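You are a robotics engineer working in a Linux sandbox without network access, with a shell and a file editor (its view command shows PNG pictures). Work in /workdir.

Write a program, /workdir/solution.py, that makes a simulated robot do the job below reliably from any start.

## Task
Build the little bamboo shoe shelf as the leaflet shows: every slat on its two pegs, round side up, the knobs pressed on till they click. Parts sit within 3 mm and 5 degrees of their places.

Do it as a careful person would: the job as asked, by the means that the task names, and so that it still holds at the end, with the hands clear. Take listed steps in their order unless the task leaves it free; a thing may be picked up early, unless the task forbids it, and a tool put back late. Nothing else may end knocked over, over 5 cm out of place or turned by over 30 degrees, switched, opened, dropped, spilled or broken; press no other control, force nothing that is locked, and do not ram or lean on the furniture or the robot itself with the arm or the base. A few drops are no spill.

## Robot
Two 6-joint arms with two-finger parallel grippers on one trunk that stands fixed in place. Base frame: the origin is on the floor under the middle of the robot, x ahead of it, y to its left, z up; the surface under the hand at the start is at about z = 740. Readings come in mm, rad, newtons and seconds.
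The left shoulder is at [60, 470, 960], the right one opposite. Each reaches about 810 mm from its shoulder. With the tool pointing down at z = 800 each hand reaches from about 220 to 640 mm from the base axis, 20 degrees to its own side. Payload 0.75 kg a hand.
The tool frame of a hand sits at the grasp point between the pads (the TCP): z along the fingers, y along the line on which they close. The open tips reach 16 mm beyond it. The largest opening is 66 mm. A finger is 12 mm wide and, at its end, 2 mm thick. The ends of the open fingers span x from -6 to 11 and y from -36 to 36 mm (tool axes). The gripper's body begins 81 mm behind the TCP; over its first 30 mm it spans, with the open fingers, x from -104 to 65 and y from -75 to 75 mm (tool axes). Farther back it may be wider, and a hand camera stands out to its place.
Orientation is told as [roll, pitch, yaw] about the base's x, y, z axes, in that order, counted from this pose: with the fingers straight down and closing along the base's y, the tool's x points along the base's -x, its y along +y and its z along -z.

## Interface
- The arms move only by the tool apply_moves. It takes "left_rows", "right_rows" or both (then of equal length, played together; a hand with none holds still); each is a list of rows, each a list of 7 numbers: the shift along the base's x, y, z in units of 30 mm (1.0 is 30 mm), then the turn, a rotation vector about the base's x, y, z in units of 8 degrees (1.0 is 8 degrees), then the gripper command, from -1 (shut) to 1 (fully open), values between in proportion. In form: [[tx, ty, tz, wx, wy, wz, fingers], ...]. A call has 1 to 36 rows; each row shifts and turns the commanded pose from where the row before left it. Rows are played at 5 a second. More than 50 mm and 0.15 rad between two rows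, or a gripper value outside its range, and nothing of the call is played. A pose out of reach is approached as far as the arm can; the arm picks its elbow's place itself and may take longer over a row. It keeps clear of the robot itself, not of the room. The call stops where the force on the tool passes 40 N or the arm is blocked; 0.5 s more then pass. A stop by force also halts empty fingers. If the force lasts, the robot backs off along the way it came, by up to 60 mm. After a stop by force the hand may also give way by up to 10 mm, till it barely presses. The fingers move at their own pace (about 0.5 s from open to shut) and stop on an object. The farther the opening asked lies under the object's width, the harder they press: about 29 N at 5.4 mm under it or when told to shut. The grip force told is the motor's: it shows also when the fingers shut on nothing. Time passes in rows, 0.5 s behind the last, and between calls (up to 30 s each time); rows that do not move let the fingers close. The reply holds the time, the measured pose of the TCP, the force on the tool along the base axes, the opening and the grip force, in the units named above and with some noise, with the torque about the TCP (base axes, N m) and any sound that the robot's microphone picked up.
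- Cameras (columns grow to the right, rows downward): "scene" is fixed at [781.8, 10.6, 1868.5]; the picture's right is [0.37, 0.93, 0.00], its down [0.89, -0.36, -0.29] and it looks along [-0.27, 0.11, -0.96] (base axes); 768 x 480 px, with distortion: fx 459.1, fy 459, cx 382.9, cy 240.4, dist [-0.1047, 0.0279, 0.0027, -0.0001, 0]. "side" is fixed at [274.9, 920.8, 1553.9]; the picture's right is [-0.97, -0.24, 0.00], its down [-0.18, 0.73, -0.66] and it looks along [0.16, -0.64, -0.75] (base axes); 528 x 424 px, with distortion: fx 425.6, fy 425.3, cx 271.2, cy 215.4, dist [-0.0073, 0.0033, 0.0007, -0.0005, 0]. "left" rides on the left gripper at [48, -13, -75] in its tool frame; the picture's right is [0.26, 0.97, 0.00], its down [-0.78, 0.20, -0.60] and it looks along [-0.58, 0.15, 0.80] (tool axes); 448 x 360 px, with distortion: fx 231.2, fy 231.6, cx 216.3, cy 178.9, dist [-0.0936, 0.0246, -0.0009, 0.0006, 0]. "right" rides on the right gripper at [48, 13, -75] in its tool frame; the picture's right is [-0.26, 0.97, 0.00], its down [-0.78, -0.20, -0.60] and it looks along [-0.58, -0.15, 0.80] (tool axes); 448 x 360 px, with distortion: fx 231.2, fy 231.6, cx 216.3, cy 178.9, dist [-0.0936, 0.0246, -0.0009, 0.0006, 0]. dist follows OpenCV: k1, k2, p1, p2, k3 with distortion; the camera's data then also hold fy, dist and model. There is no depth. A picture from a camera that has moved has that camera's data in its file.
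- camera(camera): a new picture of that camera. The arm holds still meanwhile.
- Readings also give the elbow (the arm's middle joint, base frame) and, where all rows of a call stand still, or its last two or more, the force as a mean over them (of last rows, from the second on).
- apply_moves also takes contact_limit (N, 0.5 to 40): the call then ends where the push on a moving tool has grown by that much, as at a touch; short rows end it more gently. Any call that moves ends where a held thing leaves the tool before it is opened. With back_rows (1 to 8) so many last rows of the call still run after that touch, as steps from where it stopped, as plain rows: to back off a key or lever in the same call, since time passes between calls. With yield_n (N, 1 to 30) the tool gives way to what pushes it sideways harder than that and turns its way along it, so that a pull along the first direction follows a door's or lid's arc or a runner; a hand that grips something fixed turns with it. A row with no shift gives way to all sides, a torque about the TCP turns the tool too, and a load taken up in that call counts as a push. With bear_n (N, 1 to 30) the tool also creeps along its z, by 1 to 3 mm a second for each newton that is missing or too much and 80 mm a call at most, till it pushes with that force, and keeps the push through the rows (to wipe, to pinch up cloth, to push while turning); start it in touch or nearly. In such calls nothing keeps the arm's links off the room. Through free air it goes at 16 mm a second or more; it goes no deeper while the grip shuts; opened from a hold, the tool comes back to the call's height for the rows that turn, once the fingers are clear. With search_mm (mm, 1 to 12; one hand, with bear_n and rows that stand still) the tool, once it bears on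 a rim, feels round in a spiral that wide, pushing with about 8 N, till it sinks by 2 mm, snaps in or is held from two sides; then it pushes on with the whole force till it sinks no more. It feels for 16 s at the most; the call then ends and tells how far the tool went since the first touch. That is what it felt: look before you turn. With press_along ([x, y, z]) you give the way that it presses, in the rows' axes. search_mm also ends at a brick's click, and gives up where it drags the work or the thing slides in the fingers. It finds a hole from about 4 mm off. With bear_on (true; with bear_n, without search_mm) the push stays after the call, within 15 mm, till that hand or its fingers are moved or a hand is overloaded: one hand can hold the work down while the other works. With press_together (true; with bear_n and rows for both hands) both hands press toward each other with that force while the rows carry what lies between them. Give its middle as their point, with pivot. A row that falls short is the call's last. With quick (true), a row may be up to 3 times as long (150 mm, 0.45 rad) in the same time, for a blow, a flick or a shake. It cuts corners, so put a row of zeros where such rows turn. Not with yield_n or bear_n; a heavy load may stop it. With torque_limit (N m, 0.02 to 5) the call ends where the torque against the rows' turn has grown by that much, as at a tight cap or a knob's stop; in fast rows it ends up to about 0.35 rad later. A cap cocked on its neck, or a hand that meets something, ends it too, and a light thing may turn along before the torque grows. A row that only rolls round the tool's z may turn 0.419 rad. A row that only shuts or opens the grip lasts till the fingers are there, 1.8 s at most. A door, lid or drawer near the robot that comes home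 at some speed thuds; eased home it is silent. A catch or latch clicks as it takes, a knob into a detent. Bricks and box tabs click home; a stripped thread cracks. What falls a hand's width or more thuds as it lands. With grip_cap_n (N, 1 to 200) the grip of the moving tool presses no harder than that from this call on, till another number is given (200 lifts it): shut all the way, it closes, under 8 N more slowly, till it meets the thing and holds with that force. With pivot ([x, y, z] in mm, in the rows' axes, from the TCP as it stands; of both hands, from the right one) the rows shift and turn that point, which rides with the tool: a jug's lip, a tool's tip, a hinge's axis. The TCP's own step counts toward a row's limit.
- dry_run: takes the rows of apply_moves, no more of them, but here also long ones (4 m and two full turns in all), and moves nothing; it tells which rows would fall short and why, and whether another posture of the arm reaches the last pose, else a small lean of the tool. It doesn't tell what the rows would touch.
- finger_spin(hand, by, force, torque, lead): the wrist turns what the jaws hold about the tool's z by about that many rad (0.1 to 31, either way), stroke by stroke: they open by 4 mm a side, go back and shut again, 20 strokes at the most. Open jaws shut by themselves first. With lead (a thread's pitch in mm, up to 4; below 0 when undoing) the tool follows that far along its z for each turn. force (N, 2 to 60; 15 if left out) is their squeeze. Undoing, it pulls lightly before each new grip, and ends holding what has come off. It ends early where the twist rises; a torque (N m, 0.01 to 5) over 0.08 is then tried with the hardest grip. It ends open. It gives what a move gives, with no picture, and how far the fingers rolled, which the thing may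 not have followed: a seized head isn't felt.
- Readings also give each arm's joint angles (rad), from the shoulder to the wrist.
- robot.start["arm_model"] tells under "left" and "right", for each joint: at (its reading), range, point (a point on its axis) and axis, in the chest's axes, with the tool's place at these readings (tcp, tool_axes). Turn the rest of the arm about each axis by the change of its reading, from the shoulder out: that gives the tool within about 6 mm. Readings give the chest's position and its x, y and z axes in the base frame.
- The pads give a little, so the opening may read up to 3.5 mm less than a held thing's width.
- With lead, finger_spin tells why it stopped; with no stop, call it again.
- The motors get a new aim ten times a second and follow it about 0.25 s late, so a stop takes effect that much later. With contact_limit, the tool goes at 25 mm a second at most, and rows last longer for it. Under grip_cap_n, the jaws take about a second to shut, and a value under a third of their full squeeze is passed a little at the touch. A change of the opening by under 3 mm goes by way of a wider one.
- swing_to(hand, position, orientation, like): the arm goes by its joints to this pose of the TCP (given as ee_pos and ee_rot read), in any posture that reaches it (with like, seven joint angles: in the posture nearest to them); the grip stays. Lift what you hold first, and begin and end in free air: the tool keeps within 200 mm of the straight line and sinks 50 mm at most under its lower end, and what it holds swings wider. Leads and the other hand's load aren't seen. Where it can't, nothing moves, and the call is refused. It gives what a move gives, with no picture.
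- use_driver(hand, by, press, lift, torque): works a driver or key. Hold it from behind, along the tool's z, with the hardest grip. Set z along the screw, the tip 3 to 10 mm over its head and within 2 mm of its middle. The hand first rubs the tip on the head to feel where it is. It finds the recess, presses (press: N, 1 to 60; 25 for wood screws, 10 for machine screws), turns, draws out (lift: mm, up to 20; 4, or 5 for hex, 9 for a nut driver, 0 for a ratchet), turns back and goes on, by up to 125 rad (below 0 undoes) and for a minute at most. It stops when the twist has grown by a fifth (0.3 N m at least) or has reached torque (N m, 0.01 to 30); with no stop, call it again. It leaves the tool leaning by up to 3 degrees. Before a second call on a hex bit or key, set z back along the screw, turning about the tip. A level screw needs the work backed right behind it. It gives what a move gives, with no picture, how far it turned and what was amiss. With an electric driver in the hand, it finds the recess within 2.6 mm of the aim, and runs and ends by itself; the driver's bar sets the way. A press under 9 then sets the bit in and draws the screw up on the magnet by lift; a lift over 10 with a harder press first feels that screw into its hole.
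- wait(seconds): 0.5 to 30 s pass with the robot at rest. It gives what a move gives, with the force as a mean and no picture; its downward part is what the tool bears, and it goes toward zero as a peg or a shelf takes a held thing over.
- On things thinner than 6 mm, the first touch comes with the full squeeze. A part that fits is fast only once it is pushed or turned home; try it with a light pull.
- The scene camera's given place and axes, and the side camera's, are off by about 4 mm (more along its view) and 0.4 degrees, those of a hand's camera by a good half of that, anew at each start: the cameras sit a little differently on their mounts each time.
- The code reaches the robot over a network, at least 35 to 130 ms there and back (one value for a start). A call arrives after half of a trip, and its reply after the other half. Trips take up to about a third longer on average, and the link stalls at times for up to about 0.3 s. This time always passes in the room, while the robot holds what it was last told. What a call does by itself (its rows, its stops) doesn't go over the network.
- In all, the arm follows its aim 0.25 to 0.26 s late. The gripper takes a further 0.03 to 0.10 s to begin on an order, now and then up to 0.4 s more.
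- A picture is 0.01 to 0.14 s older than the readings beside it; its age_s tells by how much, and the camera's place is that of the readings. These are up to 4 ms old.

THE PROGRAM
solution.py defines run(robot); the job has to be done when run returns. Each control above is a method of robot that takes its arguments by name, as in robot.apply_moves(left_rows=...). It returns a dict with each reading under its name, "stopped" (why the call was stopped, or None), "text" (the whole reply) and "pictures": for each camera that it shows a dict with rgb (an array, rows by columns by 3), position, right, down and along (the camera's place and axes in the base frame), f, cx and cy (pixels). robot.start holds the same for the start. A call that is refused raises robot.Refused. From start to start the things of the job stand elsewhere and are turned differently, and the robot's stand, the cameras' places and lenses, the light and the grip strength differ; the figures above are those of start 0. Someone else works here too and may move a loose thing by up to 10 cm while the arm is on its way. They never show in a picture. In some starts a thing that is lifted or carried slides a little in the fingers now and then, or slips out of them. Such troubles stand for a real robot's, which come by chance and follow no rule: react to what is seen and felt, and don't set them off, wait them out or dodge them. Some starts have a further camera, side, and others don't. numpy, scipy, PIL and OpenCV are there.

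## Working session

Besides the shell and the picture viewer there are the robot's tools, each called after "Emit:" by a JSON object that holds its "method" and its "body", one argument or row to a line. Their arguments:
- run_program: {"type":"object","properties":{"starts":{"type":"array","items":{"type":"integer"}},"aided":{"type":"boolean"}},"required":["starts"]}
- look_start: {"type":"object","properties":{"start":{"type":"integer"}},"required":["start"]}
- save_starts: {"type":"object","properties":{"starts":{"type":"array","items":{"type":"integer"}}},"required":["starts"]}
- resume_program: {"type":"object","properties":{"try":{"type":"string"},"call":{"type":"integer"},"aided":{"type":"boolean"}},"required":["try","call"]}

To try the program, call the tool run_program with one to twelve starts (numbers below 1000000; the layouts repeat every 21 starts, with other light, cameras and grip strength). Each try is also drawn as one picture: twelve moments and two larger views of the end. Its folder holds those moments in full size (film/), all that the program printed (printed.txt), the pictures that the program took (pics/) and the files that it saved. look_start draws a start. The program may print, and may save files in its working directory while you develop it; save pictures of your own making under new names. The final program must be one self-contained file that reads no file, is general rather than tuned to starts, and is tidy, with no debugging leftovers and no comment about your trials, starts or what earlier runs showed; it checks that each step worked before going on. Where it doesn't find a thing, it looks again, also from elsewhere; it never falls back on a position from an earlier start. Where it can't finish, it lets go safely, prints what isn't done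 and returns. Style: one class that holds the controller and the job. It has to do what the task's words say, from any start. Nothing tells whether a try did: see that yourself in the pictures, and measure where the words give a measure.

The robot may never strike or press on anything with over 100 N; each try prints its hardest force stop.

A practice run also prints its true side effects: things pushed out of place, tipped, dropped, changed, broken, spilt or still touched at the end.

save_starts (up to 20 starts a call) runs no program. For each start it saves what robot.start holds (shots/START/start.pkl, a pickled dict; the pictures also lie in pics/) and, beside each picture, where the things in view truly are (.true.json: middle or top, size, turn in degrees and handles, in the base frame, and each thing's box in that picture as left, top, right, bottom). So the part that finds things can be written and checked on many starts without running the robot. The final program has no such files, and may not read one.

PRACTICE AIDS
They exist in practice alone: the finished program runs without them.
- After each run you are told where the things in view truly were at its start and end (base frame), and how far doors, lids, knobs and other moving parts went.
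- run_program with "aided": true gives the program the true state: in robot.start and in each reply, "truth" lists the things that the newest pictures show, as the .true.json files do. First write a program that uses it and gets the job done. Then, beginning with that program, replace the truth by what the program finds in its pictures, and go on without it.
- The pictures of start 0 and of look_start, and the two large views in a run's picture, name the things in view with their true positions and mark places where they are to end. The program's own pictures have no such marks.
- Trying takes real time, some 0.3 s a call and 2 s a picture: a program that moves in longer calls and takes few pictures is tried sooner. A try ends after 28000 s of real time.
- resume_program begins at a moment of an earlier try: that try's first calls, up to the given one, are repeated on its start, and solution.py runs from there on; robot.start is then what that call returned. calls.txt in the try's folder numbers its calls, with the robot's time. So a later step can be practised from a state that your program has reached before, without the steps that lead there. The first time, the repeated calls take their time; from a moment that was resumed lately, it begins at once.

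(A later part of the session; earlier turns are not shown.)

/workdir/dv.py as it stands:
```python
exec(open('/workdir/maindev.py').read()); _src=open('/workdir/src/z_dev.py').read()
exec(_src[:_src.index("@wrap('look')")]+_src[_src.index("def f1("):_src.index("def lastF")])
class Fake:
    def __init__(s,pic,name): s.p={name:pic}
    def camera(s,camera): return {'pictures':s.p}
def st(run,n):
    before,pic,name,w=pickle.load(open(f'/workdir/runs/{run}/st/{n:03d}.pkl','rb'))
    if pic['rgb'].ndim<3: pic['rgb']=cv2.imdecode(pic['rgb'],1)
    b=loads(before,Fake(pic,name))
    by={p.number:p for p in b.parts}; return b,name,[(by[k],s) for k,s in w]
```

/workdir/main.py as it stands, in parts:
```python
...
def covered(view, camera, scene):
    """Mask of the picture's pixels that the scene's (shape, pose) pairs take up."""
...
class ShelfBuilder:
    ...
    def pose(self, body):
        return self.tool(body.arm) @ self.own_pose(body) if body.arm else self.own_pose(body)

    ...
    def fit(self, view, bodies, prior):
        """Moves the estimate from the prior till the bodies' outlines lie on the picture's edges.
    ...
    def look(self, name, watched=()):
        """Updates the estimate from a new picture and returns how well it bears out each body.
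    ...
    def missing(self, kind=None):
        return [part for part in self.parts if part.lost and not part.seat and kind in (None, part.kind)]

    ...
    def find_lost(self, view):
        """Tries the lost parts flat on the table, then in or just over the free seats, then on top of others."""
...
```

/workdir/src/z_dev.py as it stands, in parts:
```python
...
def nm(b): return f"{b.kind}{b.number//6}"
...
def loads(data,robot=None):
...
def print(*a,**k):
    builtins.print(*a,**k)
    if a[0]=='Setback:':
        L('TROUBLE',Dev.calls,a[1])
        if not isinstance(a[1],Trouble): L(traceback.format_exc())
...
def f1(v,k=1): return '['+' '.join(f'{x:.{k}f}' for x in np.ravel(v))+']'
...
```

View /workdir/v/a.png

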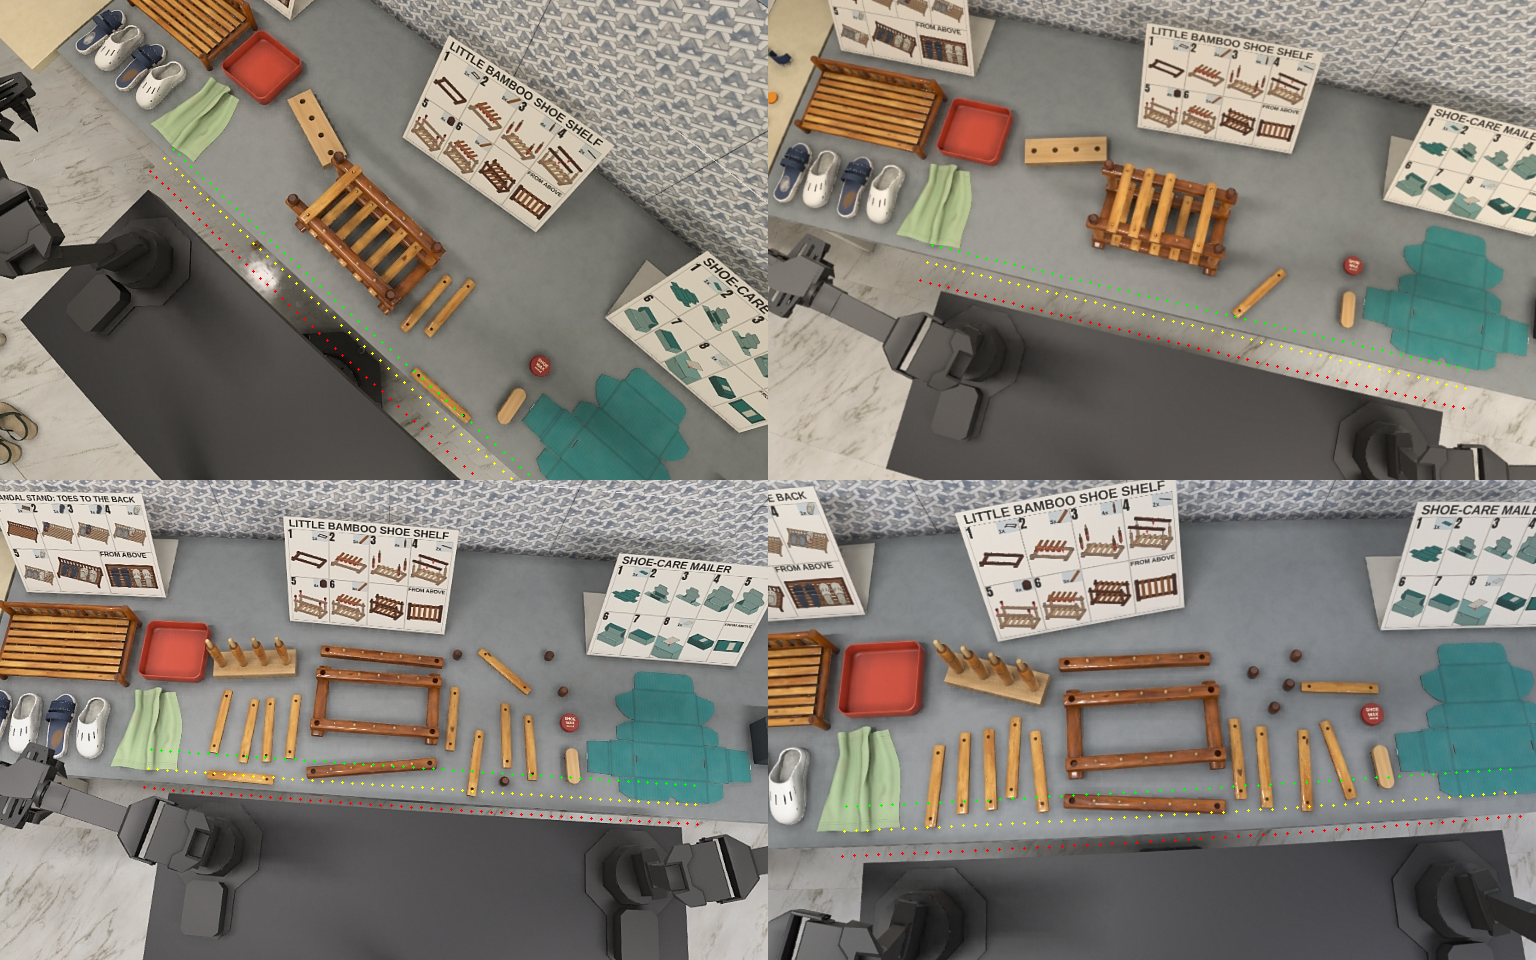

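```bash
cd /workdir && export OMP_NUM_THREADS=1 && sed -n 1,200p src/a_geometry.py; cat t30.py
```

```text
"""Builds the little bamboo shoe shelf with two soft arms.

The arms' readings are too rough for pegs and holes, so every picture is compared, edge by edge,
with models of the parts. One Kalman filter keeps the poses of the parts, the mounts of the cameras
and the errors of the arms. Lengths are in mm, angles in rad, poses are 4 x 4 matrices.
"""
from itertools import product
from types import SimpleNamespace as Record

import cv2
import numpy as np
from numpy.linalg import inv, norm, solve
from scipy.ndimage import gaussian_filter1d
from scipy.optimize import linear_sum_assignment
from scipy.spatial import ConvexHull
from scipy.spatial.transform import Rotation

X, Y, Z = range(3)
DEG = np.pi / 180
TABLE_Z = 740.0

# A part's origin is the middle of its underside. Slats run along x, rails along y, posts along z.
RAIL_X, HOLE_Y, PEG_PITCH = 68.0, 145.0, 50.0
FRAME_TOP, RAIL_TOP, SLAT_TOP, PEG_LENGTH = 35.8, 19.8, 8.4, 10.3
POST_FOOT, POST_SHOULDER, POST_LENGTH = 18.0, 128.0, 163.5
HOLDER_PITCH, HOLDER_TOP = 56.0, 25.0
WIDTH = {"slat": 23.4, "rail": 26.5, "post": 23.1, "knob": 22.5}
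MARKS = {"slat": [(-RAIL_X, 0, 0), (RAIL_X, 0, 0)], "rail": [(0, -HOLE_Y, 0), (0, HOLE_Y, 0)],
         "post": [(0, 0, 0)], "knob": [(0, 0, 0)]}

UPPER_ARM, ELBOW_OFFSET, FOREARM, HAND_LENGTH = 300.0, 59.5, 300.0, 199.7
STRAIGHT_ELBOW = np.arctan2(ELBOW_OFFSET, UPPER_ARM)
JOINT_LOW = np.array([-2.9, -1.4, STRAIGHT_ELBOW + 0.33, -2.9, 0.08, -2.98])
JOINT_HIGH = np.array([2.9, 1.19, 2.9, 2.9, 2.13, 2.98])
JOINT_SLACK = np.array([0.06, 0.01, 0.06, 0.06, 0.05, 0.05])
FRICTION = np.array([3.3, 21, 6, 3, 4, 5]) / 1000
RUN_UP = np.array([4, 14, 9, 7, 7, 7]) / 1000
FULL_OPENING = 66.0


# ---------------------------------------------------------------- poses

def shift(x=0.0, y=0.0, z=0.0):
    """Translation; like most helpers here it also takes arrays and then gives a stack of poses."""
    pose = np.zeros(np.broadcast(x, y, z).shape + (4, 4)) + np.eye(4)
    pose[..., X, 3], pose[..., Y, 3], pose[..., Z, 3] = x, y, z
    return pose


def turn(axis, angle):
    pose = shift(np.zeros(np.shape(angle)))
    i, j = (axis + 1) % 3, (axis + 2) % 3
    pose[..., i, i] = pose[..., j, j] = np.cos(angle)
    pose[..., j, i], pose[..., i, j] = np.sin(angle), -np.sin(angle)
    return pose


def flat(x, y, yaw, z=TABLE_Z):
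    return shift(x, y, z) @ turn(Z, yaw)


def heading(pose):
    return np.arctan2(pose[1, 0] - pose[0, 1], pose[0, 0] + pose[1, 1])


def apply(pose, points):
    return np.asarray(points, float) @ np.swapaxes(pose[..., :3, :3], -1, -2) + pose[..., None, :3, 3]


def nudge(pose, step):
    """Shifts a pose by step[:3] and turns it about its own origin by the rotation vector step[3:]."""
    step = np.asarray(step, float)
    result = shift(*(pose[:3, 3] + step[..., :3]).T)
    result[..., :3, :3] = Rotation.from_rotvec(step[..., 3:]).as_matrix() @ pose[:3, :3]
    return result


def gap(goal, pose):
    """The step that nudges pose onto goal."""
    return np.r_[goal[:3, 3] - pose[:3, 3], Rotation.from_matrix(goal[:3, :3] @ pose[:3, :3].T).as_rotvec()]


def to_twist(point, axes=np.eye(3)):
    """Maps a small step, taken at a point in the given axes, to a twist about the base's origin."""
    return np.block([[axes, np.cross(point, axes.T).T], [np.zeros((3, 3)), axes]])


def unit(vectors):
    return vectors / norm(vectors, axis=-1, keepdims=True)


# ---------------------------------------------------------------- arm

def links(angles):
    """Frames of the six joints and of the tool, seen from the shoulder."""
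    offsets = [shift(), shift(), shift(ELBOW_OFFSET, 0, UPPER_ARM), shift(z=FOREARM), shift(), shift()]
    frames = [shift()]
    for offset, axis, angle in zip(offsets, (Z, Y, Y, Z, Y, Z), np.moveaxis(angles, -1, 0)):
        frames.append(frames[-1] @ offset @ turn(axis, angle))
    return frames[1:] + [frames[-1] @ shift(z=HAND_LENGTH)]


def joint_angles(tool):
    """Angles, elbow up, that give this tool pose as seen from the shoulder."""
    x, y, z = np.moveaxis(tool[..., :3, 3] - HAND_LENGTH * tool[..., :3, 2], -1, 0)
    upper = np.hypot(UPPER_ARM, ELBOW_OFFSET)
    bend = np.arccos(np.clip((x * x + y * y + z * z - upper ** 2 - FOREARM ** 2) / (2 * upper * FOREARM), -1, 1))
    waist = np.arctan2(y, x)
    lean = np.arctan2(np.hypot(x, y), z) - np.arctan2(FOREARM * np.sin(bend), upper + FOREARM * np.cos(bend))
    wrist = turn(Y, -lean - bend) @ turn(Z, -waist) @ tool
    return np.stack([waist, lean - STRAIGHT_ELBOW, bend + STRAIGHT_ELBOW,
                     np.arctan2(wrist[..., 1, 2], wrist[..., 0, 2]), np.arccos(np.clip(wrist[..., 2, 2], -1, 1)),
                     np.arctan2(wrist[..., 2, 1], -wrist[..., 2, 0])], -1)


def joint_axes(frames):
    return [frame[..., :3, axis] for frame, axis in zip(frames, (Z, Y, Y, Z, Y, Z))]


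def gravity_torques(angles):
    """Rough torques (N m) that the arm's own weight puts on its joints."""
    frames = links(angles)
    places, axes = np.stack([frame[..., :3, 3] for frame in frames[:6]], -2), np.stack(joint_axes(frames), -2)
    centres = np.stack([places[..., 1:3, :].mean(-2), places[..., 2:4, :].mean(-2), places[..., 4, :],
                        apply(frames[6], [[-10, 0, -85]])[..., 0, :]], -2)
    borne = 0.00981 * np.array([0.8, 0.8, 0.6, 0.55]) * (np.arange(6)[:, None] <= [1, 2, 4, 5])
    levers = borne @ centres - borne.sum(1)[:, None] * places
    return axes[..., Y] * levers[..., X] - axes[..., X] * levers[..., Y]


def hand_balls(side, opening):
    """Balls (x, y, z, radius, margin wanted) that cover a hand, in its tool frame."""
    finger = [(x, y, z, radius, 1) for xs, y, z, radius in (
        ((0, 8), 1, 15.5, 1), ((-1.5, 8.5), 2.6, 9, 2.2), ((-3, 8.5), 4.5, 2, 3.5), ((-4.5, 9), 6.5, -7, 4.5),
        ((-7, 10.5), 9, -19, 6), ((-12, 13), 13, -34, 9), ((-15, 18), 14, -56, 12)) for x in xs]
    balls = [(x, way * (y + opening / 2), z, radius, margin) for x, y, z, radius, margin in finger for way in (-1, 1)]
    balls += [(x, y, -91, 20, 5) for x in (-12, 12) for y in (-60, -30, 0, 30, 60)]
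    balls += [(-82, 0, -103, 30, 5), (-50, 0, -100, 22, 5), (53, -13 * side, -82, 20, 5), (35, -13 * side, -98, 18, 5)]
    return np.array(balls + [(0, 0, z, 42, 8) for z in (-135, -168, -200)], float)


def ball_gaps(centres, radii, boxes):
    """Distance of each ball from the nearest of the boxes (pose, half size), up to 40."""
    points = np.ascontiguousarray(centres.reshape(-1, 3).T, np.float32)
    nearest = np.full(points.shape[1], 1000, np.float32)
    low, high = points.min(1) - 40 - radii.max(), points.max(1) + 40 + radii.max()
    for pose, half in boxes:
        extent = np.abs(pose[:3, :3]) @ half
        if (pose[:3, 3] + extent > low).all() and (pose[:3, 3] - extent < high).all():
            back = inv(pose).astype(np.float32)
            beyond = np.abs(back[:3, :3] @ points + back[:3, 3:]) - half.astype(np.float32)[:, None]
            outside = np.sqrt(np.square(np.maximum(beyond, 0)).sum(0))
            nearest = np.minimum(nearest, outside + np.minimum(beyond.max(0), 0))
    return np.minimum(nearest.reshape(centres.shape[:-1]) - radii, 40)


# ---------------------------------------------------------------- ways to hold the parts

PAD = np.array([3.8, 0, 12.0])
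FINGER_END = 16.5
BACK_OFF = 55.0
RELAY_COST = 8.0
UPSIDE_DOWN = shift(z=SLAT_TOP) @ turn(X, np.pi)


def grasp_table(kind):
    """Tool poses in the part's frame, as approached and as held once the jaws have squared the part up.

    A tilt turns the tool about its closing line; a skew or lean turns that line, for parts at the edge of reach.
    Set aside, one finger wedges itself between the part and its neighbour.
    """
    def mix(offsets, tilts, skews=(0,), leans=(0,), asides=(0,)):
        return [*product(offsets, tilts, skews, leans, asides)]

    tilts = (-36, -24, -12, 0, 12, 24, 33, 40)
    options = {
        "slat": mix(range(-60, 61, 15), tilts) + mix(range(-60, 61, 15), (-24, 0, 24, 33), asides=(-5.5, 5.5))
        + mix(range(-60, 61, 30), (-36, 24, 33, 40), skews=(-44, -32, -20, 20, 32, 44)),
        "rail": mix(range(-75, 76, 15), tilts)
        + mix((-85, *range(-75, 76, 25), 85), (-36, -24, 18, 24, 28, 33, 40),
              leans=(-18, -12, -9, -6, -3, 3, 6, 9, 12, 18)),
        "post": mix([112], (-74, -66, -56, -46, 0, 10, 19)) + mix([95], (0, 12, 24)) + mix([78], (12, 24, 32))
        + mix([112], (-74, -66, -56), asides=(-5.5, 5.5)),
        "knob": mix([10], (-36, -24, -12, 0, 12, 24, 32, 38)) + mix([16], (-58, -50, -42, 44, 47))
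        + mix([19], (49, 51, 53, 55)) + mix([12], (-58, -24, 0, 24), asides=(-5.5, 5.5)),
    }[kind]
    offset, tilt, skew, lean, aside = (np.array(options) * [1, DEG, DEG, DEG, 1]).T
    opening = (WIDTH[kind] + 12 * np.abs(np.sin(skew))) / np.cos(skew) + 11
    down = turn(Y, np.pi - tilt)
    if kind in ("post", "knob"):
        held = shift(z=offset) @ down @ shift(*-PAD)
        approach = held @ shift(y=aside)
        cost = np.square(tilt / 0.5) if kind == "knob" else np.square(tilt / 0.7) + (112 - offset) / 40
    else:
        rail = kind == "rail"
        spot = turn(Z, np.pi / 2 * rail) @ shift(offset, 0, 1.2 + 2 * rail + 5 * abs(np.sin(tilt)))
        tip = down @ shift(-PAD[X], 0, -FINGER_END)
        held = spot @ tip
        approach = spot @ shift(0, aside, opening / 2 * np.abs(np.sin(lean))) @ turn(Z, skew) @ turn(X, lean) @ tip
        cost = np.square(tilt / 0.45) + np.square((offset + 30 * (not rail)) / 45)
exec(open('main.py').read()); _src=open('/workdir/src/z_dev.py').read()
exec(_src[:_src.index("@wrap('look')")]+_src[_src.index("def f1("):_src.index("def lastF")])
import json,glob,resource
class Fake:
    class Refused(Exception): pass
    def __init__(s,st,rep=None): s.start=st; s.rep=rep or st
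    def camera(s,camera): return s.rep
class Sim(ShelfBuilder):
    def follow(s,arm,w,pace=0): arm.angles=w[-1]; arm.parked=False
    def pick(s,m):
        arm,part,t=m.arm,m.part,s.grasps[m.part.kind]; s.park(s.arms[arm.side>0]); arm.asked=t.opening[m.grasp]
        T=s.pose(part)@m.spin@t.approach[m.grasp]; G=t.held[m.grasp]
        s.msg=f'{part.kind[0]}{f1(s.pose(part)[:2,3],0)}{arm.name[0].upper()} c{m.cost:.0f} t{np.arccos(-G[2,2])*np.sign(-G[2,0])/DEG:.0f}'+(f' sk{t.skew[m.grasp]/DEG:.0f}' if t.skew[m.grasp] else '')+(' rough' if t.rough[m.grasp] else '')
        s.travel(arm,s.angles_for(arm,T@shift(z=-BACK_OFF))); arm.angles=s.angles_for(arm,T); s.msg+=f' e{arm.angles[2]:.1f}'; arm.picked_at=T
        s.unseat(part); part.sighted=True; part.moves+=1; part.arm=arm; arm.load=part; s.set_pose(part,inv(m.spin@G),doubt()); arm.opening=WIDTH[part.kind]; arm.asked=0
        arm.angles=s.angles_for(arm,shift(z=s.lift_height(part.kind))@T)
    def put(s,arm,plan):
        part,seat=arm.load,plan.place.seat
        s.travel(arm,s.angles_for(arm,s.target(arm,plan,s.lift_height(part.kind)+5))); T=s.target(arm,plan,0); q=s.angles_for(arm,T)
        part.arm=arm.load=None; arm.asked=WIDTH[part.kind]+11
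        if seat: s.put_in_seat(part,seat)
        else: s.set_pose(part,plan.place.pose,ON_TABLE)
        arm.angles=s.angles_for(arm,T@shift(z=-BACK_OFF)); s.n+=1; s.cost=s.msg+f'>{seat.name[0][0]+f1(seat.name[1:3],0) if seat else "T"+f1([*plan.place.pose[:2,3],heading(plan.place.pose)/DEG],0)} e{q[2]:.1f}'
        if V or not seat or float(s.msg.split(' c')[1].split()[0])>7 or q[2]<0.8: print('  ',s.n,s.cost,flush=True)
    def survey(s,thorough=False):
        if s.clutter is None: super().survey(False)
    def recover(s): print('   TROUBLE',getattr(s,'msg','')); dump(s,f'{n}t'); raise Quit
    def next_move(s,step):
        if s.n>=int(os.environ.get('CAP',34)): print('   CAP'); dump(s,f'{n}t'); raise Quit
        if step is s.steps[1] and not any(x.part for x in step) and not hasattr(s,"dumped"): s.dumped=1; dump(s,n)
        if not [p for p in s.spare_parts() if p.kind==step[0].kind]:
            p=[p for p in s.parts if p.kind==step[0].kind and p.lost][0]; g=s.goals(p)[0]; s.put_in_seat(p,g.seat); raise Skip
        return super().next_move(step)
class Skip(BaseException): pass
class Quit(BaseException): pass
def dump(b,n): pickle.dump(dumps(b),open(f"v/sim{n}.pkl","wb"))
V=os.environ.get('V')
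for n in map(int,sys.argv[1:]):
    if n<=10: st,rep=pickle.load(open(f'runs/007_start{n}/scene.pkl','rb'))
    else:
        st=pickle.load(open(f'shots/{n}/start.pkl','rb')); pic=pickle.load(open(f'runs/015_start{n}/st/001.pkl','rb'))[1]; pic['rgb']=cv2.imdecode(pic['rgb'],1); rep={'pictures':{'scene':pic}}
    b=Sim(Fake(st,rep)); t=time.time(); b.n=0
    b.survey()
    for T in json.load(open(f'shots/{n}/pics/000_scene.true.json'))['things']:
        k={'bamboo slat':'slat','top rail':'rail','shelf frame':'frame'}.get(T['name']); c=np.array(T['centre'][:2])
        if k and not any(p.kind==k and not p.lost and norm(b.pose(p)[:2,3]-c)<20 for p in b.parts):
            p=[p for p in b.parts if p.kind==k and p.lost]
            if p: b.set_pose(p[0],flat(*c,(T['yaw']+90)*DEG),ON_TABLE)
    print(n,'frame',f1(b.pose(b.frame)[:2,3],0),'lost',[p.kind for p in b.parts if p.lost],flush=True)
    if b.holder.lost: continue
    side = np.sign(b.pose(b.holder)[Y, 3] - b.pose(b.frame)[Y, 3]); b.steps[1].sort(key=lambda seat: (side * seat.place[Y, 3], -seat.place[X, 3]))
    while 1:
        try: b.ready=True; b.build(); break
        except Skip: pass
        except Quit: break
    print('   moves',b.n,'time',round(time.time()-t),'MB',resource.getrusage(0).ru_maxrss//1024,flush=True)
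```

```bash
cd /workdir && export OMP_NUM_THREADS=1 && cp -r src src_bak8 && cat > t103.py <<'EOF'
exec(open('/workdir/dv.py').read())
import glob
tot=np.zeros(4)
for run in sorted(sum([glob.glob(f'runs/{p}*') for p in sys.argv[1:]],[])):
    try: log=pickle.load(open(run+'/calls.pkl','rb')); b=loads(pickle.load(open(run+'/end.pkl','rb')))
    except Exception as e: continue
    pos={}; P=[]; drops=[]
    for k,kw,r in log:
        if k!='apply_moves': continue
        for s in('left','right'):
            rows=kw.get(s+'_rows')
            if rows and s in pos and rows[0][6]<-.99:
                p=pos[s]+np.cumsum(np.array(rows)[:,:3]*30,0)
                if norm(p[-1]-p[0])>60: P.append(p)
                if r['stopped'] and 'held' in r['stopped']: drops.append((np.round(r[s+'_ee_pos']).tolist(),r['stopped'][11:18]))
        for s in('left','right'):
            if s+'_ee_pos' in r: pos[s]=np.array(r[s+'_ee_pos'])
    A=np.vstack(P); d=A[:,0]-b.table_front; c=np.array([len(d),(d<-25).sum(),(d<0).sum(),(d<30).sum()]); tot+=c
    print(run[5:],'front %.0f'%b.table_front,c,'min %.0f'%d.min(),'zmax %.0f'%A[:,2].max(),drops)
print(tot/tot[0])
EOF
python3 t103.py 022 024
```

```text
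022_start57 front 303 [622   0  12  29] min -18 zmax 1298 []
022_start58 front 248 [812  15  49  79] min -62 zmax 1072 []
022_start59 front 270 [662   0  16  58] min -21 zmax 1095 []
022_start60 front 252 [598  13  24  51] min -137 zmax 1101 []
022_start61 front 246 [611   4  16  37] min -35 zmax 1095 []
022_start62 front 258 [592   2  14  50] min -32 zmax 1137 []
022_start63 front 261 [612  28  45  62] min -238 zmax 1197 []
022_start64 front 296 [689  30  73 131] min -176 zmax 1320 []
022_start65 front 250 [636  17  22  35] min -138 zmax 1109 []
022_start66 front 257 [298   0   0  25] min 2 zmax 989 []
022_start67 front 294 [643  11  49  82] min -53 zmax 1055 []
022_start68 front 251 [496   9  14  31] min -69 zmax 1058 []
024_start69 front 242 [662   1  26  41] min -27 zmax 1043 [([276.0, 408.0, 870.0], 'row 8 ('), ([342.0, 495.0, 794.0], 'row 8 (')]
024_start70 front 244 [594   7  31  58] min -37 zmax 1208 []
024_start71 front 252 [590   0   0  30] min 2 zmax 1120 []
024_start72 front 244 [685   5  20  46] min -53 zmax 1135 []
024_start73 front 284 [648  44  65 104] min -215 zmax 1164 [([234.0, 346.0, 905.0], 'row 9 (')]
024_start74 front 257 [561   0   8  30] min -20 zmax 1077 []
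024_start75 front 297 [577   6  40  59] min -60 zmax 1052 [([397.0, -193.0, 858.0], 'row 7 ('), ([341.0, -113.0, 785.0], 'row 9 (')]
024_start76 front 301 [635   7  25  45] min -37 zmax 1041 []
024_start77 front 268 [632   7  21  51] min -49 zmax 1065 []
024_start78 front 301 [619   5  14  21] min -34 zmax 1218 []
024_start79 front 254 [669   1  30  78] min -26 zmax 1087 []
024_start87 front 250 [631   2   5  16] min -32 zmax 1120 []
[1.   0.01 0.04 0.08]
```

```bash
cd /workdir && export OMP_NUM_THREADS=1 && cat dv.py; grep -E "SURVEY.*slat[0-9]+', '\[-?[0-9]+ -?[0-9]+ (7[6-9]|[89][0-9])[0-9] " runs/*/dev.txt | grep -v 024_start73 | cut -c1-160 | head -40; ls -d runs/0{17,18,20,21}*/st | wc -l
```

```text
exec(open('/workdir/maindev.py').read()); _src=open('/workdir/src/z_dev.py').read()
exec(_src[:_src.index("@wrap('look')")]+_src[_src.index("def f1("):_src.index("def lastF")])
class Fake:
    def __init__(s,pic,name): s.p={name:pic}
    def camera(s,camera): return {'pictures':s.p}
def st(run,n):
    before,pic,name,w=pickle.load(open(f'/workdir/runs/{run}/st/{n:03d}.pkl','rb'))
    if pic['rgb'].ndim<3: pic['rgb']=cv2.imdecode(pic['rgb'],1)
    b=loads(before,Fake(pic,name))
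    by={p.number:p for p in b.parts}; return b,name,[(by[k],s) for k,s in w]
runs/015_start17/dev.txt:SURVEY 400 [('frame23', '[434 68 740 5]'), ('post25', '[515 -71 757 5]'), ('post26', '[377 -83 758 5]'), ('post27', '[491 219 758 5]'),
runs/015_start17/dev.txt:SURVEY 460 [('frame23', '[421 44 740 5]'), ('post25', '[503 -96 757 5]'), ('post26', '[366 -107 758 5]'), ('post27', '[478 195 758 5]')
runs/017_start29/dev.txt:SURVEY 174 [('slat40', '[438 63 777 1]')]
runs/018_start35/dev.txt:SURVEY 622 [('slat40', '[439 188 907 -0]')]
runs/018_start42/dev.txt:SURVEY 590 [('slat31', '[437 80 906 -2]')]
runs/019_start46/dev.txt:SURVEY 542 [('frame23', '[465 172 740 -15 0]'), ('post25', '[494 14 758 -15 0]'), ('post26', '[362 49 758 -15 0]'), ('post27', '[569 29
runs/019_start49/dev.txt:SURVEY 83 [('slat33', '[459 215 772 -2 1]')]
runs/019_start49/dev.txt:SURVEY 201 [('slat40', '[470 3 774 -5 1]')]
runs/019_start49/dev.txt:SURVEY 269 [('slat39', '[460 159 771 -3 1]')]
runs/019_start49/dev.txt:SURVEY 395 [('slat33', '[459 167 790 -0 2]')]
runs/019_start49/dev.txt:SURVEY 414 [('slat33', '[455 193 776 -6 4]'), ('slat39', '[382 336 739 27 21]')]
runs/019_start49/dev.txt:SURVEY 421 [('slat33', '[454 193 776 -7 4]')]
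runs/019_start49/dev.txt:SURVEY 501 [('slat33', '[379 196 771 9 21]')]
runs/019_start50/dev.txt:SURVEY 76 [('slat38', '[417 -18 786 -5 4]')]
runs/019_start53/dev.txt:SURVEY 91 [('slat35', '[429 22 778 -2 1]')]
runs/020_start49/dev.txt:SURVEY 338 [('slat33', '[459 201 778 -1 2]')]
24ls: cannot access 'runs/020*/st': No such file or directory
ls: cannot access 'runs/021*/st': No such file or directory
```

```bash
cd /workdir && export OMP_NUM_THREADS=1 && cat mk.sh sub.py; grep -h -B1 -E 'SURVEY 622' runs/018_start35/dev.txt | cut -c1-80;  grep -h -B1 -E 'SURVEY 590' runs/018_start42/dev.txt | cut -c1-80; grep -h -B1 -E 'SURVEY 174' runs/017_start29/dev.txt | cut -c1-80; cat > t104.py <<'EOF'
exec(open('/workdir/dv.py').read())
for a in sys.argv[1:]:
    run,n=a.split(':'); b,name,w=st(run,int(n)); v=b.look(name,w); lost=b.missing(); t=time.time()
    b.find_lost(v); cam=b.pose(v.camera)
    for p in lost:
        if p.lost: print(a,nm(p),'lost'); continue
        own=covered(v,cam,[(p.shape,b.pose(p))]); known=covered(v,cam,[(o.shape,b.pose(o)) for o in b.parts if o.kind==p.kind and not o.lost and o is not p])
        s=b.fit(v,[p],b.mean)[1][p.number]
        print(a,nm(p),f1(b.pose(p)[:3,3],0),'overlap %.2f share %.2f score %.2f'%((own*known).sum()/own.sum(),s.share,s.score),'%.1fs'%(time.time()-t))
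EOF
```

```text
#!/bin/bash
cd /workdir/src; cat [a-h]_*.py > ../main.py
# the dev build keeps the fitted edges for overlays
sed 's/^        good = (clarity > 0.25)/        view.edges = edges; view.good = good = (clarity > 0.25)/' ../main.py > ../maindev.py
if [ "$1" = final ]; then cp ../main.py ../solution.py; else cat ../maindev.py z_dev.py $1 > ../solution.py; fi; python3 -m py_compile ../solution.py
def sub(f,*pairs):
    f='/workdir/src/'+f; s=open(f).read()
    for a,b in zip(pairs[::2],pairs[1::2]):
        assert s.count(a)==1,(f,a,s.count(a)); s=s.replace(a,b)
    open(f,'w').write(s)
def cut(f,a,b,new):
    f='/workdir/src/'+f; s=open(f).read(); assert s.count(a)==1,(f,a,s.count(a)); i=s.index(a); j=s.index(b,i+1) if b else len(s)
    open(f,'w').write(s[:i]+new+s[j:])
  look#189 c622 scene agree 0.87 n18 knob41:0.35/0.30/17 knob43:0.37/0.30/19 kno
SURVEY 622 [('slat40', '[439 188 907 -0]')]
  look#185 c590 scene agree 0.87 n16 knob41:0.50/0.27/16 knob43:0.41/0.26/17 kno
SURVEY 590 [('slat31', '[437 80 906 -2]')]
  look#56 c174 scene agree 0.97 n22  0.6s
SURVEY 174 [('slat40', '[438 63 777 1]')]
```

```bash
cd /workdir && export OMP_NUM_THREADS=1 && python3 t104.py 018_start35:189 018_start42:185 017_start29:56 024_start73:168 024_start73:173 024_start73:175 024_start73:181
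```

```text
Traceback (most recent call last):
  File "/workdir/t104.py", line 3, in <module>
    run,n=a.split(':'); b,name,w=st(run,int(n)); v=b.look(name,w); lost=b.missing(); t=time.time()
                                 ~~^^^^^^^^^^^^
  File "<string>", line 7, in st
FileNotFoundError: [Errno 2] No such file or directory: '/workdir/runs/018_start35/st/189.pkl'
```

```bash
cd /workdir && export OMP_NUM_THREADS=1 && python3 t104.py 024_start73:168 024_start73:173 024_start73:175 024_start73:181; for d in runs/*/st; do n=$(ls $d | wc -l); [ $n -gt 1 ] && echo -n "$d:$n "; done; df -h /workdir | tail -1
```

```text
024_start73:168 slat40 [428 32 901] overlap 0.82 share 0.71 score 0.58 1.4s
024_start73:175 slat40 [431 120 897] overlap 0.78 share 0.81 score 0.68 1.4s
024_start73:181 slat40 [425 31 898] overlap 0.84 share 0.88 score 0.70 1.4s
runs/008_start3/st:52 runs/012_start3/st:17 runs/013_start3/st:99 runs/013_start8/st:19 runs/014_start3/st:43 runs/015_start11/st:140 runs/015_start12/st:106 runs/015_start13/st:113 runs/015_start14/st:129 runs/015_start15/st:106 runs/015_start16/st:160 runs/015_start17/st:148 runs/015_start18/st:165 runs/015_start19/st:89 runs/015_start20/st:127 runs/015_start3/st:102 runs/015_start8/st:124 runs/017_start21/st:212 runs/017_start22/st:327 runs/017_start23/st:264 runs/017_start24/st:273 runs/017_start25/st:367 runs/017_start26/st:223 runs/017_start27/st:252 runs/017_start28/st:158 runs/017_start29/st:268 runs/017_start30/st:244 runs/017_start31/st:299 runs/017_start32/st:196 runs/018_start33/st:129 runs/018_start34/st:161 runs/018_start35/st:167 runs/018_start36/st:173 runs/018_start37/st:169 runs/018_start38/st:171 runs/018_start39/st:166 runs/018_start40/st:175 runs/018_start41/st:160 runs/018_start42/st:143 runs/018_start43/st:174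 runs/018_start44/st:185 runs/024_start69/st:214 runs/024_start70/st:181 runs/024_start71/st:182 runs/024_start72/st:194 runs/024_start73/st:234 runs/024_start74/st:183 runs/024_start75/st:212 runs/024_start76/st:186 runs/024_start77/st:196 runs/024_start78/st:194 runs/024_start79/st:195 runs/024_start87/st:183 /dev/vda        252G   18G   64G  23% /
```

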